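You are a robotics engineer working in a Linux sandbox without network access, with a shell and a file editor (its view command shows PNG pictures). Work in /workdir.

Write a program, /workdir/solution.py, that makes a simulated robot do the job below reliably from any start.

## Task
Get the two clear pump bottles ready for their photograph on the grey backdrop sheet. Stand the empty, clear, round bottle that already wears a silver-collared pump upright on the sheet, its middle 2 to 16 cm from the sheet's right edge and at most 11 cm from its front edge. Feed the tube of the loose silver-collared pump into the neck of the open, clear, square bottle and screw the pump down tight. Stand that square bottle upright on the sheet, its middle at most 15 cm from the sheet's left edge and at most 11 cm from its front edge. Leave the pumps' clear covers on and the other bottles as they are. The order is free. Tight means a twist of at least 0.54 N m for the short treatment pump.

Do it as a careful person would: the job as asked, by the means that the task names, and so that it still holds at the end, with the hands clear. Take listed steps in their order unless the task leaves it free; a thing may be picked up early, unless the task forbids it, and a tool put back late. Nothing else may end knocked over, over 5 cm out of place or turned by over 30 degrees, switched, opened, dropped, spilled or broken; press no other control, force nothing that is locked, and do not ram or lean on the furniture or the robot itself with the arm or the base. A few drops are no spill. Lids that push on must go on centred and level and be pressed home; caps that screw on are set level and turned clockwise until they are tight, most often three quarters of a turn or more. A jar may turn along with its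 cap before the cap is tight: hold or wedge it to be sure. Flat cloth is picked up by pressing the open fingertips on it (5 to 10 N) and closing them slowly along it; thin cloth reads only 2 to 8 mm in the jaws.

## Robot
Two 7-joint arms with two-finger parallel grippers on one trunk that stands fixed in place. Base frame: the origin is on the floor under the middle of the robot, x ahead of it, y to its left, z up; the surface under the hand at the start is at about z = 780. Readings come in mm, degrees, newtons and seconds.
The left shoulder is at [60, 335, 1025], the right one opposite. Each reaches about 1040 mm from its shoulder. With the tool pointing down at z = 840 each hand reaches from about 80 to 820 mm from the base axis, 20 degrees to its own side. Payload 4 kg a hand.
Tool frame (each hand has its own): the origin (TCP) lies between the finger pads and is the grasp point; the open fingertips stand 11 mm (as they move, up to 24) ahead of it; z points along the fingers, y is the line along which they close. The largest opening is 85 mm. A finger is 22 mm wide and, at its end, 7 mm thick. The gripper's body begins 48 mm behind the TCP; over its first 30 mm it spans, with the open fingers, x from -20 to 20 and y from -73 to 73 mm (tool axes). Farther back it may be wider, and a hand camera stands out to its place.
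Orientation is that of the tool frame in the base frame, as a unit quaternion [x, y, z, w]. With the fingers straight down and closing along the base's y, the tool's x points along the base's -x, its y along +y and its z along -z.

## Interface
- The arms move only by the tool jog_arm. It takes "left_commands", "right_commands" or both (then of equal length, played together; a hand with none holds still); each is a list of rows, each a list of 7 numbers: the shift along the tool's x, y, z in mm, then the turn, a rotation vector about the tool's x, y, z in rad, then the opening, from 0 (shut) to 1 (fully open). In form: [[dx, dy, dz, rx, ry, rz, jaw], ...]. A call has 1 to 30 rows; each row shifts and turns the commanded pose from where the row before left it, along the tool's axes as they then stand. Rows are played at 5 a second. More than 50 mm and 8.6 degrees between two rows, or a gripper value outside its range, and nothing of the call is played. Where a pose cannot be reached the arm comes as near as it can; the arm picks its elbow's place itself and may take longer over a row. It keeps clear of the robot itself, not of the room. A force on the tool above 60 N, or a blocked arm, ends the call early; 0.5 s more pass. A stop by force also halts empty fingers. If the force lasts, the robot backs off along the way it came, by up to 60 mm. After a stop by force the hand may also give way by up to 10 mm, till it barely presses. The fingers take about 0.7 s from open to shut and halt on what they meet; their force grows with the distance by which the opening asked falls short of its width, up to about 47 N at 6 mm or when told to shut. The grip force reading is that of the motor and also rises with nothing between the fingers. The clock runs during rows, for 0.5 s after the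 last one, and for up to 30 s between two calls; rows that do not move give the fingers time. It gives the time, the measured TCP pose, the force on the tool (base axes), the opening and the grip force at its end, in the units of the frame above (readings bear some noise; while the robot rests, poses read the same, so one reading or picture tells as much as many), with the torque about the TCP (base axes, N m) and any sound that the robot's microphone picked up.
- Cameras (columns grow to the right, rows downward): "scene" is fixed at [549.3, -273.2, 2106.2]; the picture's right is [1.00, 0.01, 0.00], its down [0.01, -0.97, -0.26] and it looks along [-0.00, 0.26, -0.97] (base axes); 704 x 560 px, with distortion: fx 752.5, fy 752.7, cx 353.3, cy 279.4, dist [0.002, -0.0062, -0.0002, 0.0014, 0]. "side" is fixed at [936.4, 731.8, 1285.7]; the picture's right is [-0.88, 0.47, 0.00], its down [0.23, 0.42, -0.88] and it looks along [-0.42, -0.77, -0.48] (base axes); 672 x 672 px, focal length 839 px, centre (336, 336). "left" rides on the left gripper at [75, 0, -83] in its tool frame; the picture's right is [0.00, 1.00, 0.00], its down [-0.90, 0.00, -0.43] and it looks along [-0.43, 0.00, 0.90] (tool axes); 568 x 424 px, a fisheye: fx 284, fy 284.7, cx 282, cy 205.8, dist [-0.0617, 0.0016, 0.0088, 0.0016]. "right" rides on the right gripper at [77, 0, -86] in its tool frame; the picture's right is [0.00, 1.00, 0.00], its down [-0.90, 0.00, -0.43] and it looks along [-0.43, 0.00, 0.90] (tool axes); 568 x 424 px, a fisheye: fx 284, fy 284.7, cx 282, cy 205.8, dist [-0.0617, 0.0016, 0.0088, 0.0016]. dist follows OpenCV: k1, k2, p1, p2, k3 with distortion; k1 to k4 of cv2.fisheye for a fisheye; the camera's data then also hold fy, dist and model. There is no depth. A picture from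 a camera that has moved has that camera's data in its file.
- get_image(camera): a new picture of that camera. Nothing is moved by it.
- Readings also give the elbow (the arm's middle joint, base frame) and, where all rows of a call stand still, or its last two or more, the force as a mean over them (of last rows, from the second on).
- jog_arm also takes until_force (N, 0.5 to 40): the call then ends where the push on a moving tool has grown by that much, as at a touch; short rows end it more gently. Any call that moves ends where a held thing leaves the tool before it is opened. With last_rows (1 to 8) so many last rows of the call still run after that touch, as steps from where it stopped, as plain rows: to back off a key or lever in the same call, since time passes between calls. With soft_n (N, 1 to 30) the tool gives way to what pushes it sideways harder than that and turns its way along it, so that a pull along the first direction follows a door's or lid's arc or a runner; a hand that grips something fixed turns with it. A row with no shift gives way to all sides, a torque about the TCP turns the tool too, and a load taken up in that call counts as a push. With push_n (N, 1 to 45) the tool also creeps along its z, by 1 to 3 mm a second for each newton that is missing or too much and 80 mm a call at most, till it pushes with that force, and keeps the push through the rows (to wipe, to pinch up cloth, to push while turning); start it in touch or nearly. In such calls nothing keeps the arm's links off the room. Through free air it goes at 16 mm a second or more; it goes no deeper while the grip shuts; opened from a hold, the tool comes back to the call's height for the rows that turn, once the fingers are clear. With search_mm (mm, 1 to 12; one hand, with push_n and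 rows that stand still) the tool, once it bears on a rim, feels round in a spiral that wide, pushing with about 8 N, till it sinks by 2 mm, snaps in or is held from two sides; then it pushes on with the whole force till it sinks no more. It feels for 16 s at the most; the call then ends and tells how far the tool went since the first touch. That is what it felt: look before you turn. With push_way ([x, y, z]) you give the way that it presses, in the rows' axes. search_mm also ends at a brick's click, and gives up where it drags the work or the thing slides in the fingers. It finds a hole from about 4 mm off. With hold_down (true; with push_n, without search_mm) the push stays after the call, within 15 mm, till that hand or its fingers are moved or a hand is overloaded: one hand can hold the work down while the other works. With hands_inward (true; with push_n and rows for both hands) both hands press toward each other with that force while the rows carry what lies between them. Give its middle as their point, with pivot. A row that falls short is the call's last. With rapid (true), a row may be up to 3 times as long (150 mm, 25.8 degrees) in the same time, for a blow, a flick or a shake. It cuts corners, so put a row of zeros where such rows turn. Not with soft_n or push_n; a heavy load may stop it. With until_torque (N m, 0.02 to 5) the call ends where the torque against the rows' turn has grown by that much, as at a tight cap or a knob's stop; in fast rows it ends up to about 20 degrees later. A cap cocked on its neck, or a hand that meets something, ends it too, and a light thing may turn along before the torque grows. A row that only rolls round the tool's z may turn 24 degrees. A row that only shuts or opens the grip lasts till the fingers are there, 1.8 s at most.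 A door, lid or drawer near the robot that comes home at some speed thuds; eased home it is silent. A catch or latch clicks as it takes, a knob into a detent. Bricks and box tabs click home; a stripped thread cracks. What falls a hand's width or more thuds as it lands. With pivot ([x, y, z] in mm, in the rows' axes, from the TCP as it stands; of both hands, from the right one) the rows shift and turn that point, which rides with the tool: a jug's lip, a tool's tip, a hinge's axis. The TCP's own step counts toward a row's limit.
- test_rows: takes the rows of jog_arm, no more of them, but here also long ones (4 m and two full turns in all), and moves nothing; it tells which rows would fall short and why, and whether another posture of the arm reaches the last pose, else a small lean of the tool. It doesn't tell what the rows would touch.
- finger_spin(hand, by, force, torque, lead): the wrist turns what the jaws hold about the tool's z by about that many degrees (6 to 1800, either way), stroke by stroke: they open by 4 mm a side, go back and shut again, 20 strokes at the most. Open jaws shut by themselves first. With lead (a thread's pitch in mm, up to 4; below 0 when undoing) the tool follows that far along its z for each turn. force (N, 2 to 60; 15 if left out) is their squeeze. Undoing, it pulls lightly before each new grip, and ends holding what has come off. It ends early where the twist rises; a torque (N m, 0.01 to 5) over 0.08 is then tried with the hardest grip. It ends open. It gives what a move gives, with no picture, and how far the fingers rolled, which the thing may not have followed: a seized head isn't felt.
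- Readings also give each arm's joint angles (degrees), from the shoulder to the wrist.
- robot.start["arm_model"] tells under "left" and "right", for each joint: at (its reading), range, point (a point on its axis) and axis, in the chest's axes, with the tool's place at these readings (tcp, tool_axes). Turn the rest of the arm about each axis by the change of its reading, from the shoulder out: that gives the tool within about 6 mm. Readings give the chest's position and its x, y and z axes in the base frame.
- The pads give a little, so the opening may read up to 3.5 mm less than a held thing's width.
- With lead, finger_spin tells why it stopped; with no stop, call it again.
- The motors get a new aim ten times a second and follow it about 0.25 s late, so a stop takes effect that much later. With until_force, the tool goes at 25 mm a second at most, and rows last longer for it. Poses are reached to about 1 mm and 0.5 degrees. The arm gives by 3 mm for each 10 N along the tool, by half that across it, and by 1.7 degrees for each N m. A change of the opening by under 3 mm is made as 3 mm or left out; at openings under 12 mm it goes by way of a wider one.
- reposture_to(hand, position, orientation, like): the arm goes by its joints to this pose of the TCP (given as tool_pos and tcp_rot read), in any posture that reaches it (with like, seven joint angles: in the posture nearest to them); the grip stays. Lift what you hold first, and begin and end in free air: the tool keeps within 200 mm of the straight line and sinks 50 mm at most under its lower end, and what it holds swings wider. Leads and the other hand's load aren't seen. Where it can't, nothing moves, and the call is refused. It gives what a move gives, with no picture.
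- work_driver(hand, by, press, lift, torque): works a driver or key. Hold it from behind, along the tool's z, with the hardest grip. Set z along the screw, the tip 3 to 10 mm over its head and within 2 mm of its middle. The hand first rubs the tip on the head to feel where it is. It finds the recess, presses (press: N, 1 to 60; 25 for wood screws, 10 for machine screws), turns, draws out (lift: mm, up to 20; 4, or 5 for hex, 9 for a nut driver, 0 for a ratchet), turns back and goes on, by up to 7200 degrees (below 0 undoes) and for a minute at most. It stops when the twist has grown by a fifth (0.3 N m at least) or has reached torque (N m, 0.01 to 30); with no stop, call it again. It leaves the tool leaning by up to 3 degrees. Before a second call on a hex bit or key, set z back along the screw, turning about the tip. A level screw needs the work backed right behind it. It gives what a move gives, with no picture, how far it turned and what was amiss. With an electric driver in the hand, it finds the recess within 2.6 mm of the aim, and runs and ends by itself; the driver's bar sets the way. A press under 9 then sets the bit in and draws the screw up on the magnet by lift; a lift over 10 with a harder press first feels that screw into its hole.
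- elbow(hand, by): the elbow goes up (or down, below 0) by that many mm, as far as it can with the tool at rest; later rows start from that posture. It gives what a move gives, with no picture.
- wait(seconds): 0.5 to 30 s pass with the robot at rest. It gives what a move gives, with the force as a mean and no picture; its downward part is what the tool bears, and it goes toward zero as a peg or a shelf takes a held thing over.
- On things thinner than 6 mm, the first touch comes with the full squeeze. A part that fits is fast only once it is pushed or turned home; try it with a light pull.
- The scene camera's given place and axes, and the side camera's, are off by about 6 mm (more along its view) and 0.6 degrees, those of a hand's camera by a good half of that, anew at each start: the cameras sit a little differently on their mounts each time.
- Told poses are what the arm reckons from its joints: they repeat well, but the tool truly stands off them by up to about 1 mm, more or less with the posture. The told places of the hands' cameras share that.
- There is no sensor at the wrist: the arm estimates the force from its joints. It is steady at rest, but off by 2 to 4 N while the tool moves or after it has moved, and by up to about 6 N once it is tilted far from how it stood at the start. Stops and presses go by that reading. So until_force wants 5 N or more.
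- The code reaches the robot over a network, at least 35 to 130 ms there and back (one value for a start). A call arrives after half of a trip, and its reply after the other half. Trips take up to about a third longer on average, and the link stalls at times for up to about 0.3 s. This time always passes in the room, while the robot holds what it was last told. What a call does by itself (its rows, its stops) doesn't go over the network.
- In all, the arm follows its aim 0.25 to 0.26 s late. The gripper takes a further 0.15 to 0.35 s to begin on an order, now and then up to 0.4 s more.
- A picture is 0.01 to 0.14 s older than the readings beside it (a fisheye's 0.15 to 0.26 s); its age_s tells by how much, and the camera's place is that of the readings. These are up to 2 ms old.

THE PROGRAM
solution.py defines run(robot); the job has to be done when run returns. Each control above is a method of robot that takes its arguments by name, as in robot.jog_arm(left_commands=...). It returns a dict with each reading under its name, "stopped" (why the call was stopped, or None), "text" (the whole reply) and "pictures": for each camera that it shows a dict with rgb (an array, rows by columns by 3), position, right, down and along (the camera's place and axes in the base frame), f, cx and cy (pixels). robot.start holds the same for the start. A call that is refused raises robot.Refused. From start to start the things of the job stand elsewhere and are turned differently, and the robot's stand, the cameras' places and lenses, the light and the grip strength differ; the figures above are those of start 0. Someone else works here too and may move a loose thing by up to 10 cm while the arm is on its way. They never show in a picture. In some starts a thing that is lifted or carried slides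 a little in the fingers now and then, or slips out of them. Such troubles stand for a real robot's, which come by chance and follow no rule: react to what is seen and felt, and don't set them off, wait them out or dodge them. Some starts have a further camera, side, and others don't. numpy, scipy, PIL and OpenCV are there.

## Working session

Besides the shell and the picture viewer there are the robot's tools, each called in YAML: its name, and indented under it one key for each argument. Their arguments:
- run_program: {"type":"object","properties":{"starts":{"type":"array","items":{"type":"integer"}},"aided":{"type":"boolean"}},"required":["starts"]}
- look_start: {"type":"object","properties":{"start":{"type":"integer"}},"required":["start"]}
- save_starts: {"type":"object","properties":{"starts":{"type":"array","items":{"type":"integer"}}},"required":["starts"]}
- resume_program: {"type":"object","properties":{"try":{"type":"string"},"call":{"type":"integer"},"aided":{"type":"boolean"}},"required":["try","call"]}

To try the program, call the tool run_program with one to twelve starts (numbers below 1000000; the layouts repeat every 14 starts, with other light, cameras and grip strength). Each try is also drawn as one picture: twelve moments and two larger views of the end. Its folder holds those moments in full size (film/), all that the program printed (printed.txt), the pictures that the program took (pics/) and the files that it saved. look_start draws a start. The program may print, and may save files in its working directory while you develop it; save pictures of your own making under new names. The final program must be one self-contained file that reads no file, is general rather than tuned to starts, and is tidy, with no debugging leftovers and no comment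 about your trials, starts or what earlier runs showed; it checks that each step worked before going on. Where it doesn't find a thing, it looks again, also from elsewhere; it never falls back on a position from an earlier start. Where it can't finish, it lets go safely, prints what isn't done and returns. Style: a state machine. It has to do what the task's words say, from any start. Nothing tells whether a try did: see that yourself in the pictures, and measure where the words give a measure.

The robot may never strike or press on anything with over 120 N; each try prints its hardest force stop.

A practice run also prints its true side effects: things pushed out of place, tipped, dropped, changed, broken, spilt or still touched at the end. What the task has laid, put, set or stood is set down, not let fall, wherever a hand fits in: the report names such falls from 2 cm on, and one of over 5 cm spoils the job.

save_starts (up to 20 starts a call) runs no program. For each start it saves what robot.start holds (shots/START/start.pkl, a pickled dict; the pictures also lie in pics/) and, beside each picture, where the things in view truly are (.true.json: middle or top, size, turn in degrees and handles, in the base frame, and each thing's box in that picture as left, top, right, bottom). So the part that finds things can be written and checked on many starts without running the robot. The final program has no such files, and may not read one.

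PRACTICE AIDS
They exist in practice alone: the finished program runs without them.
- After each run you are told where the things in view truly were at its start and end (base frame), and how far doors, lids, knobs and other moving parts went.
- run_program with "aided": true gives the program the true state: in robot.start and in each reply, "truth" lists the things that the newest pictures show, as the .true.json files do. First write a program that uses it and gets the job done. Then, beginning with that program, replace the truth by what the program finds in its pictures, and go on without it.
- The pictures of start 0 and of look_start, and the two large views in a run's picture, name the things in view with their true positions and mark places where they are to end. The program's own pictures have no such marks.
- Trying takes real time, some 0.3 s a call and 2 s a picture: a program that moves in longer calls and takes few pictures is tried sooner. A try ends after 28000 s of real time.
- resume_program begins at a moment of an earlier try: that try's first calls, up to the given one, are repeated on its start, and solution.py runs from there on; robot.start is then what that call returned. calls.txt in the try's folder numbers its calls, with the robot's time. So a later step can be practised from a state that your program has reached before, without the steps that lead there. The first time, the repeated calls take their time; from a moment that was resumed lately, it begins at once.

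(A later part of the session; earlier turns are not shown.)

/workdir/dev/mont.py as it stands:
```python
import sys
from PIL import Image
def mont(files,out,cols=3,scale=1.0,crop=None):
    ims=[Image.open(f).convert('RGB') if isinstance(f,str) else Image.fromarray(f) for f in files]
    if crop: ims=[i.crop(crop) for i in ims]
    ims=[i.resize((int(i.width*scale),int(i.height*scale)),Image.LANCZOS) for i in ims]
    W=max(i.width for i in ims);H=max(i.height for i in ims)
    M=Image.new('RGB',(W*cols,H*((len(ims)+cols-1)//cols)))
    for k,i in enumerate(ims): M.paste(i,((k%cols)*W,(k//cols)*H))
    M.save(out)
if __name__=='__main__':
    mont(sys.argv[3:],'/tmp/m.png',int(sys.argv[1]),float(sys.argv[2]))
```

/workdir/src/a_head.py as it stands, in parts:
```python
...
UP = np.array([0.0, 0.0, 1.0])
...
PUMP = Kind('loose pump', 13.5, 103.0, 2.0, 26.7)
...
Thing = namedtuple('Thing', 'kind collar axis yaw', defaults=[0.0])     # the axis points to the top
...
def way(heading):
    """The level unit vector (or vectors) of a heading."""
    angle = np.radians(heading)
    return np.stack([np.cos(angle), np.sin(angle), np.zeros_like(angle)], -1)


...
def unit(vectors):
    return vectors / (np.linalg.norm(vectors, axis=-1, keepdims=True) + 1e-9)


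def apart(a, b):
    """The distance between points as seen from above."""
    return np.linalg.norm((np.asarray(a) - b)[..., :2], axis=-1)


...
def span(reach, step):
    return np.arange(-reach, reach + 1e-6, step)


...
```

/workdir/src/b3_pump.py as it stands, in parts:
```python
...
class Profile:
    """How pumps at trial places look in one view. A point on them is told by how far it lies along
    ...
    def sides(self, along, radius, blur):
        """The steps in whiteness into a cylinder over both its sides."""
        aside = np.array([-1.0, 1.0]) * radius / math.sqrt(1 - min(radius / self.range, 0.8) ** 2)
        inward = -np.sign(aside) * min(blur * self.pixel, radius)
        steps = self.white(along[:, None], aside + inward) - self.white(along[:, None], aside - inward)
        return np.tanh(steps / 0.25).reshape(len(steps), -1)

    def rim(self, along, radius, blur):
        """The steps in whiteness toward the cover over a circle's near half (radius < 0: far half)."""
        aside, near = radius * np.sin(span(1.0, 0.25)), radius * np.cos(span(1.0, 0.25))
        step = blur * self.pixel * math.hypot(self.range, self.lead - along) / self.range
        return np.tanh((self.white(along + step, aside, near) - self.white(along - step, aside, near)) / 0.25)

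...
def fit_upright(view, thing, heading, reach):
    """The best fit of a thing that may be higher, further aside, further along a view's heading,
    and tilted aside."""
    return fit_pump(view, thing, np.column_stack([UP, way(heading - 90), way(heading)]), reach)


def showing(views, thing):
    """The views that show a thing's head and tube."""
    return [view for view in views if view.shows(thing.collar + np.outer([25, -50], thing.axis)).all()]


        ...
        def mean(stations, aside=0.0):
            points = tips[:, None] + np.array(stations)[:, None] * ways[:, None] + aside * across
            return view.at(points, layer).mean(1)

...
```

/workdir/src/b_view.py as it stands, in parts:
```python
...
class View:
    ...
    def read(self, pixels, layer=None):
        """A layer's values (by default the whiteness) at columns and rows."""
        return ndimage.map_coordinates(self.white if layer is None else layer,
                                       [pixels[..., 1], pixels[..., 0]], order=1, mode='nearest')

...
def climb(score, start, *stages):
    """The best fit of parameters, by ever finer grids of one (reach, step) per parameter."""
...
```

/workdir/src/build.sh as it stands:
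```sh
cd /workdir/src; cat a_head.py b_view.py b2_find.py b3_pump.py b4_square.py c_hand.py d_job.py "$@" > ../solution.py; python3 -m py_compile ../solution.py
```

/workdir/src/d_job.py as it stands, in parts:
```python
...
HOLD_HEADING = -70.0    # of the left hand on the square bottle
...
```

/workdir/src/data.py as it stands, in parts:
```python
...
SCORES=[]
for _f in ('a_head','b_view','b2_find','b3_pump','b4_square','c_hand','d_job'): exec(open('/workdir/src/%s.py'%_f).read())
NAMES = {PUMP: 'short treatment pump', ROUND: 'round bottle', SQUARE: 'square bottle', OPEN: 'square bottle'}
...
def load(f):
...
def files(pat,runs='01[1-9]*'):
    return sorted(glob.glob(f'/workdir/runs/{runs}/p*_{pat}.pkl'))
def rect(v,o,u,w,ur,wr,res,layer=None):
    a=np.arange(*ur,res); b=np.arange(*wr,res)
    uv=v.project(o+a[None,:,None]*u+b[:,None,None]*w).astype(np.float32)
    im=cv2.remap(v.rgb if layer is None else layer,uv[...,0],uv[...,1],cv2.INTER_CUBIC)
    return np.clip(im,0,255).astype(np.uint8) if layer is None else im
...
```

```bash
cd /workdir; cut -c1-170 runs/016_start5603/log.txt | grep -v "in hand" | sed 's/ F \[[^]]*\]//' | sed -n '/== fetch_pump/,$p' | head -62; echo; echo; cut -c1-170 runs/015_start17/log.txt | grep -v "in hand" | sed 's/ F \[[^]]*\]//' | sed -n '/== fetch_pump/,/== stand_square/p' | grep "^t"; python3 -c "
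import pickle,glob
s=pickle.load(open(sorted(glob.glob('shots/*/start.pkl'))[0],'rb'))
for j in s['arm_model']['right']['joints'] if 'joints' in s['arm_model']['right'] else s['arm_model']['right'].items(): print(j)"
```

```text
== fetch_pump
t44 r [ 634.3 -203.2  902.5] 180 90 gap 61.9 J [163, -61, 110, 68, 55, 84, 136]   
  pic 9 right
    walls -0.0016364157
    fit_resting (4.860442, loose pump [ 560.9 -204.2  793.5] [-57.   1.   0.])
    find_again loose pump [ 560.9 -204.2  793.5] [-57.   1.   0.]
t46 r [ 533.4 -203.2  865.9] 179 110 gap 62.3 J [154, -44, 114, 115, 74, 51, 98]   
  pic 10 right
    fit_resting (4.12165, loose pump [ 560.9 -204.6  793.5] [-57.   1.   0.])
    still_there True
t48 r [ 542.6 -203.6  840.3] 179 110 gap 62.3 J [156, -47, 117, 115, 80, 49, 94]   
t50 r [ 552.9 -204.5  806.8] 179 110 gap 62.3 J [158, -51, 122, 115, 86, 47, 91]   
t52 r [ 552.8 -204.7  806.9] 179 110 gap 26.3 J [158, -51, 122, 115, 86, 47, 91]   
t56 r [ 566.7 -101.4 1017.8] 63 29 gap 26.3 J [129, -52, 101, 116, 4, 10, 57]   
t58 r [ 567.   -88.7 1033.7] 50 20 gap 26.3 J [130, -52, 100, 129, -3, -19, 58]   
== feed_tube
t59 r [ 563.5   22.7 1023.6] 30 21 gap 26.3 J [173, -40, 118, 128, -32, -56, 48]   
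  pic 11 left
  pic 12 right
    find_tip [570.4  34.6 911.6] aim [575.2  30.1 912. ]
t61 r [ 568.7   19.4 1012.7] 30 20 gap 26.3 J [173, -42, 119, 129, -29, -58, 48]   
  pic 13 left
  pic 14 right
    find_tip [577.6  32.  899.8] aim [575.2  30.1 902. ]
t62 r [ 566.3   16.9 1016. ] 30 20 gap 26.3 J [173, -41, 119, 129, -30, -58, 48]   
  pic 15 left
  pic 16 right
    find_tip [574.1  28.6 904. ] aim [575.2  30.1 902. ]
t64 r [ 566.2   17.8 1013.8] 30 20 gap 26.3 J [173, -42, 119, 129, -29, -58, 48]   
t68 r [564.   23.6 922.2] 30 20 gap 26.3 J [175, -65, 116, 131, -20, -78, 56]   
== seat_pump
  pic 17 left
    fit_tube (0.59795743, loose pump [575.4  30.2 914. ] [-1. -1. 57.])
t70 r [563.7  23.9 922.1] 30 21 gap 26.3 J [175, -64, 116, 131, -21, -77, 56]   
t88 r [564.   23.4 903. ] 30 21 gap 26.3 J [174, -70, 116, 131, -17, -80, 60]   
t90 r [564.4  23.2 903.2] 30 21 gap 50.4 J [174, -70, 116, 131, -17, -80, 60]   
t94 r [541.8  11.6 973. ] 76 68 gap 50.4 J [175, -83, 58, 83, -92, -101, 175]   
t95 r [541.   11.6 973. ] 76 68 gap 50.4 J [175, -83, 58, 83, -92, -101, 175]   
!! t95 seat_pump SETBACK the right hand fell short
== recover
t98 r [541.   11.6 972.9] 76 68 gap 60.5 J [175, -83, 58, 83, -92, -101, 175]   
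t100 r [ 506.8 -157.7 1034.8] 76 70 gap 60.5 J [160, -82, 42, 92, -102, -117, 175]   
t112 r [ 565.  -177.2 1069.1] 180 88 gap 60.5 J [165, -48, 102, 60, 46, 103, 135]   
t113 r [ 565.  -177.9 1068.5] 180 88 gap 60.5 J [165, -48, 102, 60, 46, 102, 135]   
t115 r [ 564.8 -177.5 1069. ] 180 88 gap 85.3 J [165, -48, 102, 60, 46, 103, 135]   
  pic 18 left
    fit_tube (0.55300134, loose pump [574.   29.6 901. ] [-2. -1. 57.])
    tube_is_in True
== screw
  pic 19 left
    fit_upright (3.539884, loose pump [575.7  28.7 894. ] [-0. -0. 57.])
    collar_height -2.00
t117 r [ 569.3  -90.1 1038.4] 155 89 gap 50.4 J [175, -56, 95, 58, 57, 104, 99]   
t118 r [ 570.5  -89.3 1037.3] 154 89 gap 50.4 J [175, -56, 96, 57, 56, 104, 98]   
!! t118 screw SETBACK the right hand fell short
== recover
t121 r [ 570.5  -89.3 1037.4] 154 89 gap 60.5 J [175, -56, 96, 57, 56, 104, 98]   
t123 r [ 571.7  -91.1 1037.7] 153 89 gap 60.5 J [175, -54, 99, 57, 54, 102, 99]   
t124 r [ 564.4 -175.6 1069.2] 181 88 gap 85.3 J [165, -53, 91, 60, 56, 109, 130]   
  pic 20 left
    fit_tube (0.56665486, loose pump [574.2  29.7 901. ] [-2. -1. 57.])
    tube_is_in True


t40 r [ 634.4 -204.2  899.5] 180 90 gap 62.1 J [-6, 51, -40, 66, 31, 74, 148]   
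t42 r [ 531.7 -202.8  865.7] 180 110 gap 62.4 J [-4, 31, -33, 114, 53, 30, 113]   
t42 r [ 539.8 -203.6  840.5] 180 110 gap 62.4 J [-2, 34, -30, 113, 56, 28, 110]   
t45 r [ 553. -203.  807.] 180 110 gap 62.4 J [2, 38, -23, 113, 63, 23, 104]   
t46 r [ 552.8 -203.5  806.9] 180 110 gap 26.4 J [2, 38, -23, 113, 63, 23, 104]   
t51 r [ 564.7 -101.6 1015.5] 63 29 gap 26.4 J [-44, 44, -67, 113, -48, 14, 105]   
t53 r [ 566.2  -90.1 1032.9] 50 20 gap 26.4 J [-46, 66, -92, 126, -42, -28, 103]   
t54 r [ 562.8   23.4 1021.5] 30 20 gap 26.4 J [-8, 54, -77, 125, -37, -68, 65]   
t55 r [ 566.1   15.3 1008.4] 30 20 gap 26.4 J [-9, 56, -76, 127, -34, -69, 64]   
t57 r [ 566.    17.  1013.6] 30 20 gap 26.4 J [-8, 55, -76, 126, -36, -69, 64]   
t61 r [563.   23.3 919.6] 30 20 gap 26.4 J [-2, 68, -66, 128, -21, -80, 60]   
t62 r [563.5  24.1 920.8] 30 21 gap 26.4 J [-2, 67, -66, 128, -22, -78, 60]   
t69 r [562.2  21.7 903.5] 30 20 gap 26.4 J [-1, 69, -63, 129, -19, -80, 58] stopped in row 3 (right hand): it sank and bears again, or is held from two 
t70 r [562.2  21.8 903.4] 30 20 gap 50.3 J [-1, 69, -63, 129, -19, -80, 58]   
t77 r [575.2  29.5 970.8] 120 90 gap 50.3 J [27, 50, -23, 45, 18, 87, 77]   
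t78 r [574.2  30.4 971.1] 120 90 gap 50.3 J [27, 50, -23, 46, 18, 86, 77]   
t81 r [575.2  28.7 912. ] 120 90 gap 50.3 J [26, 52, -23, 53, 18, 78, 76]   
t83 r [574.7  28.5 912.2] 120 90 gap 26.4 J [26, 52, -23, 52, 18, 78, 76]   
t128 r [571.9  29.8 908. ] 4 91 gap 39.6 J [35, 50, 0, 53, 0, 77, -31] the twist at the wrist rose to the torque asked for  529.0
t129 r [571.9  29.9 908. ] 4 91 gap 50.3 J [35, 50, 0, 53, 0, 77, -31]   
t130 r [574.6  29.5 971.2] 4 90 gap 50.3 J [35, 48, 0, 46, -1, 86, -31]   
t133 r [ 515.2 -170.5 1030.9] 20 90 gap 50.3 J [17, 25, -3, 78, 1, 78, 0]   
('at', [0.61, 22.07, -39.54, 85.56, 14.18, 77.48, 138.82])
('range', [[-175.0, 175.0], [-126.0, 126.0], [-175.0, 175.0], [2.0, 145.0], [-175.0, 175.0], [-117.0, 117.0], [-175.0, 175.0]])
('point', [[60.0, -330.0, -128.4], [60.1, -335.4, 0.0], [139.2, -340.9, 195.0], [214.4, -335.2, 391.4], [363.8, -196.4, 347.7], [441.5, -128.2, 324.7], [441.4, -128.1, 157.3]])
('axis', [[0.0, 0.0, 1.0], [-0.0106, 0.9999, 0.0], [-0.3758, -0.004, -0.9267], [-0.598, 0.7649, 0.2392], [-0.7349, -0.6425, 0.2171], [-0.6582, 0.7529, 0.0], [0.0003, 0.0003, 1.0]])
('slides', [False, False, False, False, False, False, False])
('tcp', [441.3, -128.2, 15.2])
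('tool_axes', [[-1.0, 0.0003, 0.0003], [0.0003, 1.0, -0.0003], [-0.0003, -0.0003, -1.0]])
```

```bash
cd /workdir; for r in runs/01[456]*; do echo ${r#runs/} $(grep -m1 "^t[0-9]* l " $r/log.txt | sed -E 's/^t[0-9]* l (\[[^]]*\]) ([-0-9]+) ([0-9]+).* J (\[[^]]*\]).*/L \2 \3 \4/') $(grep -B1 -m1 "pic 1 left" $r/log.txt | head -1| sed -E 's/.* J (\[[^]]*\]).*/st \1/')  $(grep -m1 "^t[0-9]* r " $r/log.txt | sed -E 's/^t[0-9]* r (\[[^]]*\]) ([-0-9]+) ([0-9]+).* J (\[[^]]*\]).*/R \1 \2 \3 \4/'); done | tr -d ','; python3 - <<'E'
import pickle,glob,numpy as np
for f in sorted(glob.glob('/workdir/shots/*/start.pkl')):
    s=pickle.load(open(f,'rb'))
    if abs(s['right_joint angles'][0])>60 or abs(s['left_joint angles'][0])>60: print(f,s['left_joint angles'],s['right_joint angles'])
print(len(glob.glob('/workdir/shots/*/start.pkl')))
E
```

```text
014_start0 L -180 90 [3 8 -18 82 2 90 159] st [12 36 -18 55 9 93 154] R [ 441.2 -128.3 1039.9] 180 90 [1 22 -40 86 14 78 139]
014_start1 L -180 90 [-3 18 -39 82 11 84 144] st [-10 44 -65 57 38 100 139] R [ 403.9 -219.9 1128.3] 180 90 [-38 23 -83 83 23 94 138]
014_start2 L -180 90 [-14 16 -49 79 12 91 146] st [-9 43 -62 57 36 99 140] R [ 477. -260.7 1074.8] 180 90 [-34 30 -72 82 28 88 144]
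015_start17 L -180 90 [9 16 -24 77 6 89 148] st [-4 38 -45 58 25 94 147] R [ 416.3 -193.5 1127.6] 180 90 [-18 15 -51 80 11 90 147]
015_start18 L -180 90 [3 15 -28 84 7 83 149] st [2 35 -28 58 15 92 154] R [ 429.5 -164.5 1076.1] 180 90 [0 16 -32 85 8 82 148]
015_start19 L -180 90 [-17 34 -62 77 30 85 138] st [-10 44 -68 58 39 101 138] R [ 390.5 -243.5 1136. ] 180 90 [-47 23 -91 85 23 95 138]
015_start20 L -180 90 [4 20 -34 83 11 81 142] st [-8 42 -58 58 33 98 142] R [ 488.2 -238.8 1064.5] 180 90 [-27 30 -65 80 27 86 143]
015_start21 L -180 90 [3 17 -32 76 9 90 146] st [-6 40 -52 57 30 97 144] R [ 406.8 -214.2 1134.4] 180 90 [-30 15 -63 81 13 92 148]
015_start22 L -180 90 [7 18 -29 75 8 89 145] st [-8 42 -59 56 34 99 142] R [ 414.2 -198.5 1080.8] 180 90 [-30 22 -72 88 21 85 138]
015_start23 L -180 90 [-16 16 -51 78 12 92 146] st [-7 41 -56 56 32 98 142] R [ 490.8 -233.3 1049.2] 180 90 [-25 30 -63 82 27 84 143]
015_start24 L -180 90 [8 18 -28 73 8 91 145] st [-8 41 -58 58 33 97 142] R [ 487.1 -241.4 1044. ] 180 90 [-28 31 -65 84 28 83 143]
015_start25 L -180 90 [-9 27 -40 80 17 79 149] st [4 38 -38 54 21 96 146] R [ 420.4 -186.5 1131.5] 180 90 [-10 14 -42 79 9 91 149]
015_start26 L -180 90 [13 20 -26 74 9 87 142] st [-10 45 -68 58 40 100 137] R [ 455.3 -297.1 1074.9] 180 90 [-45 33 -84 86 33 90 142]
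015_start27 L -180 90 [-1 15 -32 82 8 85 149] st [7 36 -29 54 16 95 150] R [ 432.5 -156.5 1103.9] 180 90 [-6 18 -43 79 12 87 143]
016_start11207 L -180 90 [-13 25 -43 81 17 80 151] st [4 38 -40 53 22 97 145] R [ 408.7 -211.2 1107.7] 180 90 [-34 21 -75 86 20 89 140]
016_start12608 L -180 90 [10 24 -31 82 12 78 138] st [-10 43 -63 59 37 98 139] R [ 469. -274.4 1082.4] 180 90 [-37 30 -74 82 29 89 145]
016_start1400 L -180 90 [-40 27 -87 88 26 91 133] st [-4 46 -67 54 41 102 135] R [ 445.1 -116. 1046.3] 180 90 [5 22 -35 83 13 79 139]
016_start14009 L -180 90 [2 16 -32 75 9 91 147] st [-8 43 -62 57 37 99 140] R [ 477.5 -259.5 1083.7] 180 90 [-33 30 -72 80 29 90 143]
016_start15410 L -180 90 [-26 19 -66 81 17 91 142] st [-8 43 -62 55 36 100 141] R [ 471.6 -270.4 1050.9] 180 90 [-36 31 -73 86 30 84 143]
016_start16811 L -180 90 [4 18 -32 79 9 86 145] st [-7 41 -54 57 31 97 144] R [ 409.8 -208.6 1089.5] 180 90 [-30 18 -66 88 16 84 144]
016_start2801 L -180 90 [-6 19 -42 86 13 80 142] st [-9 42 -60 56 35 99 142] R [ 478.6 -258.2 1060.5] 180 90 [-32 30 -69 83 28 86 144]
016_start4202 L -180 90 [8 10 -16 83 3 87 156] st [13 35 -15 54 8 94 154] R [ 434.8 -149.7 1090.7] 180 90 [1 17 -34 81 10 85 145]
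016_start5603 L -180 90 [14 22 -25 80 9 81 141] st [165 -47 104 60 45 102 135] R [ 384.7 -252.8 1114.2] 180 90 [125 -30 74 93 29 95 130]
016_start7004 L -180 90 [4 21 -35 84 12 79 141] st [-6 40 -52 56 30 97 144] R [ 411.2 -205.5 1136.1] 180 90 [-27 16 -63 80 14 92 146]
016_start8405 L -180 90 [-4 28 -38 76 17 82 147] st [-8 42 -59 56 34 99 142] R [ 411.3 -205.2 1079.3] 180 90 [-32 22 -72 89 20 84 139]
016_start9806 L -180 90 [17 22 -23 71 8 89 142] st [164 -48 102 61 46 103 135] R [ 384.6 -252.8 1125.3] 180 90 [125 -30 74 91 29 98 130]
34
```

```bash
cd /workdir; cut -c1-170 runs/016_start11207/log.txt | grep -v "in hand" | sed 's/ F \[[^]]*\]//' | sed -n '/== move_standing/,$p' | head -22; echo; cut -c1-170 runs/016_start8405/log.txt | sed 's/ F \[[^]]*\]//' | sed -n '/FAULT drop/,/== survey/p' | head -40; cut -c1-170 runs/016_start11207/log.txt | sed 's/ F \[[^]]*\]//; s/ J \[[^]]*\]//' | sed -n '/== feed_tube/,/== stand_square/p' | grep -v "pic " | head -70
```

```text
== move_standing
t248 l [ 572.4  212.7 1033.6] -62 48 gap 61.9 J [-36, 25, -38, 98, -31, 46, 84]   
t251 l [585.1 241.6 939.7] -10 30 gap 61.9 J [-38, 53, -72, 138, -35, -63, 59]   
t252 l [587.  243.3 939.9] -10 30 gap 61.9 J [-38, 53, -72, 138, -34, -64, 60]   
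!! t252 move_standing SETBACK the left hand fell short
== recover
t255 r [ 595.5 -181.9 1115.8] 180 116 gap 85.2 J [-15, 24, -54, 80, 37, 66, 138]   
t257 r [ 595.1 -182.1 1114.9] 180 90 gap 85.2 J [-2, 42, -50, 42, 32, 105, 149]   
t258 r [ 562.2 -182.2 1071.7] 180 88 gap 85.2 J [-7, 39, -52, 58, 29, 96, 144]   
t259 l [586.8 243.  940. ] -10 30 gap 61.9 J [-37, 53, -72, 138, -34, -65, 59]   
== survey
t260 r [ 562.4 -182.2 1071.6] 180 88 gap 85.2 J [-7, 40, -52, 58, 29, 96, 144]   
t261 r [ 562.2 -182.3 1070.7] 180 88 gap 85.2 J [-7, 40, -52, 58, 29, 96, 144]   
t264 l [ 499.5  136.6 1051.8] -10 70 gap 61.9 J [-25, 34, -86, 95, -129, -72, 122]   
t275 l [ 560.   136.1 1082.4] -180 88 gap 61.9 J [3, 39, -42, 53, 24, 98, 144]   
t276 l [ 560.   136.1 1082.1] -180 88 gap 61.9 J [4, 39, -42, 53, 24, 98, 144]   
t277 l [ 559.7  136.6 1081.2] -180 88 gap 85.2 J [3, 39, -42, 53, 24, 97, 144]   
  pic 29 left
t278 l [ 588.9  136.2 1124. ] -180 116 gap 85.2 J [0, 22, -40, 76, 31, 68, 138]   
  pic 30 left
  pic 31 right
t280 r [ 596.  -182.1 1115.4] 180 116 gap 85.2 J [-15, 24, -54, 80, 36, 66, 138]   

!! FAULT drop round bottle stand_lying
t228 r [ 709.5 -269.9  885.4] 45 20 gap 47.6 J [-56, 82, -72, 101, 38, 2, 48]   
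      in hand round bottle [-37.8   3.2  20.2] 55.0 0
t230 r [ 709.5 -270.   885.6] 45 20 gap 35.7 J [-56, 82, -72, 101, 38, 2, 48]   
      in hand round bottle [-37.7   0.9  21. ] 56.0 1
t231 r [ 711.2 -271.5  884.7] 45 19 gap 35.7 J [-56, 84, -73, 101, 39, 2, 48]   
      in hand round bottle [-37.3   0.1  19.8] 56.0 0
t232 r [ 711.2 -271.5  882.1] 44 19 gap 35.7 J [-56, 84, -72, 101, 40, 1, 49]   
      in hand round bottle [-34.9  -0.4  18.9] 56.0 0
!! t232 stand_lying SETBACK the right hand fell short
== recover
t238 r [ 547.2 -166.7  805.1] 21 113 gap 35.7 J [6, 63, -31, 60, 25, 87, -14]   
      in hand round bottle [-34.3   0.6  18.8] 123.0 93
t239 r [ 547.2 -166.7  805.1] 21 113 gap 35.7 J [6, 63, -31, 60, 25, 87, -14]   
      in hand round bottle [-33.9   0.5  19.8] 123.0 93
t240 r [ 555.  -167.1  805.1] 20 110 gap 35.7 J [5, 62, -31, 61, 25, 84, -14]   
      in hand round bottle [-33.7  -0.2  19.1] 111.0 90
!! t240 recover SETBACK the right hand fell short
== recover
t243 r [ 555.6 -167.2  815.9] 20 110 gap 35.7 J [5, 61, -31, 61, 24, 85, -14]   
      in hand round bottle [-34.6   0.4  19.1] 111.0 90
t244 r [ 555.8 -167.   805.1] 20 110 gap 35.7 J [6, 62, -31, 61, 25, 84, -14] stopped in row 6 (right hand): the force on the tool changed by as much as
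      in hand round bottle [-33.6  -0.1  18.9] 110.0 90
t246 r [ 555.7 -167.   805.1] 20 110 gap 60.9 J [6, 61, -31, 62, 25, 83, -14]   
t248 r [ 556.5 -166.9  995.3] 20 90 gap 60.9 J [-2, 36, -37, 72, 21, 79, -14]   
t252 r [ 562.8 -180.  1074.4] 172 88 gap 85.3 J [-11, 46, -73, 57, 43, 102, 128]   
t253 r [ 562.9 -180.4 1078.9] 180 88 gap 85.3 J [-11, 47, -74, 56, 44, 103, 136]   
t254 l [ 592.8  141.8 1119.8] -180 116 gap 85.3 J [0, 22, -39, 77, 30, 66, 139]   
== survey
== feed_tube
t55 r [ 547.7   23.6 1022.4] 30 19 gap 27.1   
      in hand short treatment pump [-42.2  -0.6  29.1] 34.0 1
    find_tip [562.2  36.6 913.5] aim [559.1  29.7 912. ]
t57 r [ 544.7   15.2 1010.2] 30 20 gap 27.1   
      in hand short treatment pump [-41.8  -0.3  29.1] 34.0 0
    find_tip [558.9  27.5 900.2] aim [559.1  29.7 902. ]
t58 r [ 544.6   18.8 1013.2] 30 20 gap 27.1   
      in hand short treatment pump [-41.9   0.2  28.8] 34.0 0
t62 r [547.   23.5 920.4] 30 20 gap 27.1   
      in hand short treatment pump [-42.2  -0.2  28.7] 34.0 0
== seat_pump
    fit_tube (0.7393859, loose pump [558.8  30.3 913.2] [ 1.  1. 57.])
t64 r [546.9  23.2 920.4] 30 18 gap 27.1   
      in hand short treatment pump [-41.4  -0.4  28.9] 34.0 1
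t72 r [547.4  24.  901.9] 29 19 gap 27.1 stopped in row 3 (right hand): it sank and bears again, or is held from two 
      in hand short treatment pump [-42.1   0.2  28.1] 33.0 0
t74 r [547.4  24.1 901.8] 29 19 gap 49.6   
t80 r [559.8  29.8 971.1] 120 90 gap 49.6   
== screw
    fit_upright (2.9261637, loose pump [559.8  29.9 900.5] [-0. -0. 57.])
    collar_height 4.50
== reseat
    fit_tube (0.6629345, loose pump [559.3  29.8 901. ] [-0. -0. 57.])
    tube_is_in True
    fit_upright (2.8975947, loose pump [559.8  29.9 900.5] [-0. -0. 57.])
    collar_height 4.50
t82 r [558.7  29.3 971. ] 120 90 gap 49.9   
t85 r [559.6  29.7 917.1] 120 90 gap 49.6   
t86 r [559.6  29.7 917.4] 120 90 gap 27.1   
t88 r [559.9  29.8 919.5] 120 90 gap 27.1   
t106 r [559.6  30.  917.3] 121 90 gap 27.1   
t108 r [559.9  30.8 918.9] 120 90 gap 49.9   
t109 r [559.8  30.1 918.1] 120 90 gap 49.9   
t110 r [557.4  30.1 965.4] 120 90 gap 49.9   
t111 r [559.1  29.5 971. ] 120 90 gap 49.9   
== screw
    fit_upright (2.8404562, loose pump [559.5  30.1 900.5] [ 0.  0. 57.])
    collar_height 4.50
== reseat
    fit_tube (0.66128474, loose pump [559.1  29.7 901. ] [-0. -0. 57.])
    tube_is_in True
    fit_upright (2.8394554, loose pump [559.4  30.3 900.5] [ 0.  0. 57.])
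    collar_height 4.50
t115 r [559.6  29.  970.7] 50 90 gap 49.9   
t118 r [558.4  30.3 916.6] 50 90 gap 49.9   
t119 r [558.6  29.9 917.1] 50 90 gap 26.4   
t120 r [558.9  30.  920.3] 50 90 gap 26.4   
t138 r [558.9  30.2 917.2] 50 90 gap 26.4   
t139 r [558.7  30.1 917.1] 50 90 gap 50.4   
t140 r [558.7  30.1 917.2] 50 90 gap 50.4   
t141 r [557.5  30.1 965.1] 50 90 gap 50.4   
t142 r [559.8  29.4 970.8] 50 90 gap 50.4   
== screw
    fit_upright (2.5931149, loose pump [558.7  33.8 894.3] [ 0.  0. 57.])
    collar_height -1.75
t146 r [558.1  29.  971.6] 120 90 gap 50.4   
t149 r [559.5  30.1 909.8] 120 90 gap 50.4   
t151 r [559.3  30.4 910.7] 120 90 gap 27.1   
t197 r [558.7  30.5 906.1] -21 90 gap 40.4 the twist at the wrist rose to the torque asked for  555.0
t198 r [558.7  30.5 906.1] -21 90 gap 50.4   
t199 r [559.6  30.1 971.8] -21 90 gap 50.4   
    fit_upright (3.556794, loose pump [558.7  33.  889.3] [ 1.  0. 57.])
    collar_height -6.75
t202 r [ 498.  -170.7 1031. ] 20 90 gap 50.4   
== stand_square
```

```bash
cd /workdir/src; cat > /tmp/t3.py <<'E'
import sys; sys.path.insert(0,'/workdir/src')
from data import *
ims=[]
fs=files('screw_left','01[4-6]*')
for f in fs:
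    v=load(f); neck=v.d['neck']; tz=v.T['short treatment pump']['centre'][2]+42.3+0.5-neck[2]
    fit,p=fit_upright(v, Thing(PUMP, neck + 2 * UP, UP), HOLD_HEADING, (11, 3, 3, 4))
    s='%s true %.1f tilt %d  fit %.2f h %.1f'%(v.name,tz,v.T['short treatment pump']['tilt'],fit,p.collar[2]-neck[2])
    bad=abs(tz-(p.collar[2]-neck[2]))>2.2 or fit<3.2
    if bad and '5603' not in f and '9806' not in f or f==fs[0] or f==fs[1]:
        print(s)
        im=rect(v,neck,way(HOLD_HEADING-90),-UP,(-32,32),(-55,45),0.3); im=np.ascontiguousarray(im)
        cv2.putText(im,'%.1f %.1f %.1f'%(tz,p.collar[2]-neck[2],fit),(2,14),0,0.5,(0,255,0)); ims.append(im)
while len(ims)%6: ims.append(ims[0]*0)
cv2.imwrite('/tmp/a.png',np.vstack([np.hstack(ims[i:i+6]) for i in range(0,len(ims),6)])[...,::-1])
print(len(fs))
E
python3 /tmp/t3.py
```

```text
start0/p016 true -0.2 tilt 0  fit 3.88 h -0.5
start0/p017 true -5.2 tilt 0  fit 4.13 h -5.0
start17/p016 true -0.2 tilt 0  fit 2.99 h -0.5
start23/p020 true -0.2 tilt 0  fit 3.15 h -1.5
start11207/p016 true -0.2 tilt 0  fit 2.93 h 4.5
start11207/p019 true -0.2 tilt 0  fit 2.84 h 4.5
start11207/p022 true -0.2 tilt 0  fit 2.59 h -1.7
start16811/p012 true 16.8 tilt 16  fit 2.96 h 7.3
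start16811/p015 true 16.8 tilt 16  fit 2.79 h 7.8
start16811/p019 true 16.8 tilt 16  fit 2.88 h 7.8
start16811/p022 true 9.8 tilt 13  fit 1.93 h -9.2
start2801/p016 true 9.8 tilt 15  fit 2.18 h 2.3
start4202/p016 true 9.8 tilt 7  fit 2.09 h -4.7
82
```

View /tmp/a.png

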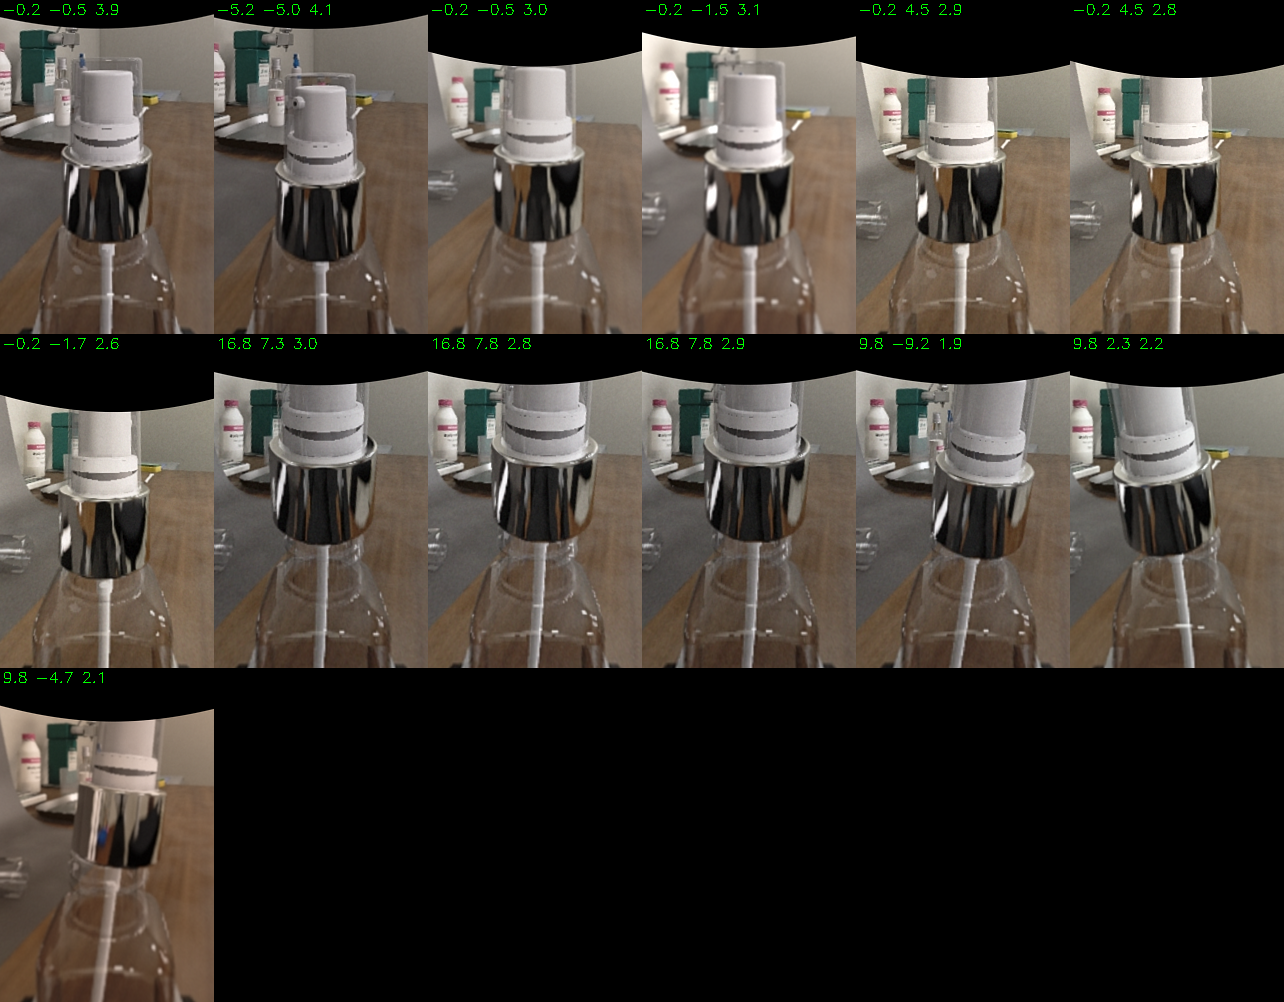

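```bash
cd /workdir/src; python3 - <<'E'
s=open('b3_pump.py').read()
s=s.replace('''def showing(views, thing):''','''def fit_collar(view, neck, heading):
    """The best fit of the collar's height above a neck that is seen from close by, along a
    heading. The collar has two sides and two rims, and only upright streaks between them."""
    frame = np.array([UP, way(heading - 90), way(heading)])

    def score(trials):
        profile = Profile(view, neck + trials[:, :3] @ frame, unit(UP + trials[:, 3:] * frame[1]))
        upper, lower, *between = (profile.rim(along, 13.2, 2.0) for along in (10.0, -10.0, *span(7, 2)))
        return (upper.mean(1) - lower.mean(1) - 2 * np.abs(between).mean((0, 2))
                + np.abs(profile.sides(span(8, 2), 13.2, 2.0)).mean(1))

    fit, best = climb(score, np.array([6.0, 0, 0, 0]), [(15, 0.5), (6, 1), (3, 1.5), (0.28, 0.07)],
                      [(1, 0.25), (1, 0.5), (1, 0.5), (0.04, 0.02)])
    return fit, best[0]


def showing(views, thing):''')
open('b3_pump.py','w').write(s)
E
cat > /tmp/t3.py <<'E'
import sys; sys.path.insert(0,'/workdir/src')
from data import *
from multiprocessing import Pool
fs=files('screw_left','01[1-6]*')+files('recover_left','01[1-6]*')+files('hold_square_left','015*')[1::2]
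def one(f):
    v=load(f); neck=v.d['neck']
    if neck is None: neck=v.d['held_left'][1]
    P=v.T['short treatment pump']; tz=P['centre'][2]+42.8-neck[2]
    if apart(P['centre'],neck)>25: tz=-99
    t=time.process_time(); fit,h=fit_collar(v,neck,HOLD_HEADING)
    return v.name,tz,P['tilt'],fit,h,time.process_time()-t
with Pool(2) as p: R=p.map(one,fs)
for lo,hi in((-100,-50),(-8,-3),(-3,2),(2,30)):
    G=[r for r in R if lo<r[1]<=hi]; print(lo,hi,len(G),'fit',np.round(np.percentile([r[3] for r in G],[0,5,50,100]),2),'h',np.round(np.percentile([r[4] for r in G],[0,5,50,95,100]),2))
    if lo==2:
        for r in G: print('  %s true %.1f tilt %d fit %.2f h %.1f'%r[:5])
print(np.mean([r[5] for r in R]))
E
OMP_NUM_THREADS=1 python3 /tmp/t3.py
```

```text
-100 -50 15 fit [0.58 0.62 0.95 1.11] h [ 3.    3.88 18.   20.58 20.75]
-8 -3 34 fit [1.66 1.76 1.96 2.29] h [-8.25 -8.09 -7.5  -6.25 -5.  ]
-3 2 64 fit [1.52 1.57 1.74 2.11] h [-4.25 -4.   -3.5  -1.79 -0.75]
2 30 34 fit [1.21 1.25 1.37 2.2 ] h [ 2.5   2.75 12.   12.25 12.25]
  start16811/p012 true 16.8 tilt 16 fit 2.13 h 7.5
  start16811/p015 true 16.8 tilt 16 fit 2.13 h 7.2
  start16811/p019 true 16.8 tilt 16 fit 2.20 h 8.2
  start16811/p022 true 9.8 tilt 13 fit 1.84 h 2.5
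  start2801/p016 true 9.8 tilt 15 fit 1.79 h 2.8
  start4202/p016 true 9.8 tilt 7 fit 1.89 h 9.2
  start9806/p031 true 9.8 tilt 13 fit 1.27 h 12.0
  start9806/p035 true 9.8 tilt 13 fit 1.38 h 12.0
  start9806/p037 true 9.8 tilt 13 fit 1.31 h 12.0
  start9806/p039 true 9.8 tilt 13 fit 1.24 h 11.5
  start9806/p041 true 9.8 tilt 13 fit 1.27 h 12.2
  start9806/p043 true 9.8 tilt 13 fit 1.37 h 11.8
  start9806/p045 true 9.8 tilt 13 fit 1.28 h 12.0
  start9806/p049 true 9.8 tilt 13 fit 1.26 h 12.2
  start9806/p053 true 9.8 tilt 13 fit 1.34 h 12.0
  start9806/p057 true 9.8 tilt 13 fit 1.33 h 12.0
  start9806/p061 true 9.8 tilt 13 fit 1.40 h 12.0
  start9806/p065 true 9.8 tilt 13 fit 1.40 h 12.0
  start16811/p011 true 16.8 tilt 16 fit 2.12 h 7.2
  start16811/p018 true 16.8 tilt 16 fit 2.15 h 7.8
  start2801/p015 true 9.8 tilt 15 fit 1.84 h 2.8
  start4202/p015 true 9.8 tilt 7 fit 1.90 h 9.2
  start9806/p030 true 9.8 tilt 13 fit 1.28 h 12.0
  start9806/p034 true 9.8 tilt 13 fit 1.36 h 12.0
  start9806/p036 true 9.8 tilt 13 fit 1.34 h 12.0
  start9806/p038 true 9.8 tilt 13 fit 1.21 h 11.5
  start9806/p040 true 9.8 tilt 13 fit 1.27 h 12.2
  start9806/p042 true 9.8 tilt 13 fit 1.37 h 11.8
  start9806/p044 true 9.8 tilt 13 fit 1.40 h 12.0
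  start9806/p048 true 9.8 tilt 13 fit 1.29 h 12.2
  start9806/p052 true 9.8 tilt 13 fit 1.33 h 12.2
  start9806/p056 true 9.8 tilt 13 fit 1.33 h 12.0
  start9806/p060 true 9.8 tilt 13 fit 1.39 h 12.0
  start9806/p064 true 9.8 tilt 13 fit 1.41 h 12.0
0.8582577797142857
```

```bash
cd /workdir/src; cat > /tmp/t4.py <<'E'
import sys; sys.path.insert(0,'/workdir/src')
from data import *
fs=files('screw_left','01[45]*')
A=np.arange(-16,16,0.5); out=[];S=[];O=[]
for f in fs:
    v=load(f); neck=v.d['neck']; P=v.T['short treatment pump']; c=np.array(P['centre'],float)+42.8*UP
    O.append((c-neck)@np.array([way(HOLD_HEADING-90),way(HOLD_HEADING)]).T)
    c[:2]=neck[:2]
    p=Profile(v,c[None],UP[None]); out.append([p.rim(a,13.2,2.0).mean() for a in A]); S.append([np.abs(p.sides(span(8,2),r,2.0)).mean() for r in np.arange(11.5,15.1,.5)])
out=np.array(out); print(np.round(np.c_[A,out.mean(0)].T,2)); print('upper',A[out.argmax(1)]); print('lower',A[out[:,:30].argmin(1)]); print(np.round(np.mean(S,0),2)); print(np.mean(O,0),np.std(O,0))
E
python3 /tmp/t4.py
```

```text
[[-1.60e+01 -1.55e+01 -1.50e+01 -1.45e+01 -1.40e+01 -1.35e+01 -1.30e+01
  -1.25e+01 -1.20e+01 -1.15e+01 -1.10e+01 -1.05e+01 -1.00e+01 -9.50e+00
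  -9.00e+00 -8.50e+00 -8.00e+00 -7.50e+00 -7.00e+00 -6.50e+00 -6.00e+00
  -5.50e+00 -5.00e+00 -4.50e+00 -4.00e+00 -3.50e+00 -3.00e+00 -2.50e+00
  -2.00e+00 -1.50e+00 -1.00e+00 -5.00e-01  0.00e+00  5.00e-01  1.00e+00
   1.50e+00  2.00e+00  2.50e+00  3.00e+00  3.50e+00  4.00e+00  4.50e+00
   5.00e+00  5.50e+00  6.00e+00  6.50e+00  7.00e+00  7.50e+00  8.00e+00
   8.50e+00  9.00e+00  9.50e+00  1.00e+01  1.05e+01  1.10e+01  1.15e+01
   1.20e+01  1.25e+01  1.30e+01  1.35e+01  1.40e+01  1.45e+01  1.50e+01
   1.55e+01]
 [-5.00e-02 -7.00e-02 -3.00e-02  5.00e-02  8.00e-02  7.00e-02  4.00e-02
   5.00e-02  7.00e-02  3.00e-02 -1.10e-01 -3.40e-01 -5.20e-01 -5.80e-01
  -4.80e-01 -3.20e-01 -8.00e-02  8.00e-02  1.30e-01  1.30e-01  1.00e-01
   9.00e-02  9.00e-02  9.00e-02  8.00e-02  9.00e-02  9.00e-02  5.00e-02
   2.00e-02 -2.00e-02 -4.00e-02 -5.00e-02 -4.00e-02 -5.00e-02 -5.00e-02
  -1.00e-02 -1.00e-02 -0.00e+00  1.00e-02  1.00e-02  1.00e-02 -1.00e-02
   1.00e-02  2.00e-02  3.00e-02  6.00e-02  1.30e-01  2.10e-01  3.90e-01
   6.10e-01  7.60e-01  7.20e-01  5.50e-01  2.00e-01 -6.00e-02 -1.40e-01
  -1.40e-01 -1.30e-01 -1.40e-01 -1.60e-01 -2.60e-01 -3.70e-01 -4.10e-01
  -1.90e-01]]
upper [10.  10.5  9.  10.   9.   9.   9.5  9.   9.   9.5  9.   9.   8.5  9.
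  9.5  9.   9.   9.   8.5  9.   9.   9.   9.5 10.   9.5  9.5  9.5  9. ]
lower [ -9.5  -9.  -10.   -9.5 -10.  -10.   -8.5  -9.  -10.  -10.   -9.   -9.
 -10.  -10.  -15.5  -9.5 -10.5 -10.5 -10.5 -10.   -8.5  -9.   -9.5  -9.
  -9.5  -9.  -10.   -9.5]
[0.73 0.78 0.76 0.64 0.58 0.39 0.19 0.12]
[0.28328977 0.13164211] [0.50688443 0.61771715]
```

```bash
cd /workdir/src; python3 - <<'E'
s=open('b3_pump.py').read()
old=s[s.index("def fit_collar("):s.index("def showing(")]
new='''def fit_collar(view, neck, heading):
    """The best fit of the collar's height above a neck that is seen from close by, along a
    heading. The collar has two sides and two rims, and only upright streaks between them."""
    def score(trials):
        height, aside, slope = trials.T[..., None]
        right = way(heading - 90)
        profile = Profile(view, neck + height * UP + aside * right, unit(UP + slope * right))
        upper, lower, *between = (profile.rim(along, 13.2, 2.0) for along in (9.2, -9.6, *span(6, 2)))
        return (upper.mean(1) - lower.mean(1) - 2 * np.abs(between).mean((0, 2))
                + np.abs(profile.sides(span(8, 2), 12.5, 2.0)).mean(1))

    fit, best = climb(score, np.array([6.0, 0, 0]), [(15, 0.5), (6, 1), (0.28, 0.07)],
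                      [(1, 0.25), (1, 0.5), (0.04, 0.02)])
    return fit, best[0]


'''
open('b3_pump.py','w').write(s.replace(old,new))
E
OMP_NUM_THREADS=1 python3 /tmp/t3.py | awk '!/9806\/p0[4-6]/'
```

```text
-100 -50 15 fit [0.5  0.56 0.76 0.88] h [-1.    1.1  18.5  20.45 21.5 ]
-8 -3 34 fit [1.63 1.74 1.92 2.09] h [-7.   -6.01 -5.25 -4.   -4.  ]
-3 2 64 fit [1.41 1.52 1.7  1.98] h [-2.25 -2.   -1.5   0.5   1.  ]
2 30 34 fit [1.23 1.23 1.3  2.02] h [ 4.25  4.5  12.75 13.   13.  ]
  start16811/p012 true 16.8 tilt 16 fit 1.94 h 8.5
  start16811/p015 true 16.8 tilt 16 fit 1.98 h 9.0
  start16811/p019 true 16.8 tilt 16 fit 2.01 h 9.2
  start16811/p022 true 9.8 tilt 13 fit 1.71 h 4.2
  start2801/p016 true 9.8 tilt 15 fit 1.62 h 4.5
  start4202/p016 true 9.8 tilt 7 fit 1.52 h 11.0
  start9806/p031 true 9.8 tilt 13 fit 1.30 h 13.0
  start9806/p035 true 9.8 tilt 13 fit 1.29 h 13.0
  start9806/p037 true 9.8 tilt 13 fit 1.26 h 13.0
  start9806/p039 true 9.8 tilt 13 fit 1.24 h 12.8
  start16811/p011 true 16.8 tilt 16 fit 1.95 h 8.2
  start16811/p018 true 16.8 tilt 16 fit 2.02 h 9.2
  start2801/p015 true 9.8 tilt 15 fit 1.63 h 4.5
  start4202/p015 true 9.8 tilt 7 fit 1.54 h 11.0
  start9806/p030 true 9.8 tilt 13 fit 1.30 h 13.0
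  start9806/p034 true 9.8 tilt 13 fit 1.28 h 13.0
  start9806/p036 true 9.8 tilt 13 fit 1.27 h 13.0
  start9806/p038 true 9.8 tilt 13 fit 1.24 h 12.5
0.1806054381496599
```

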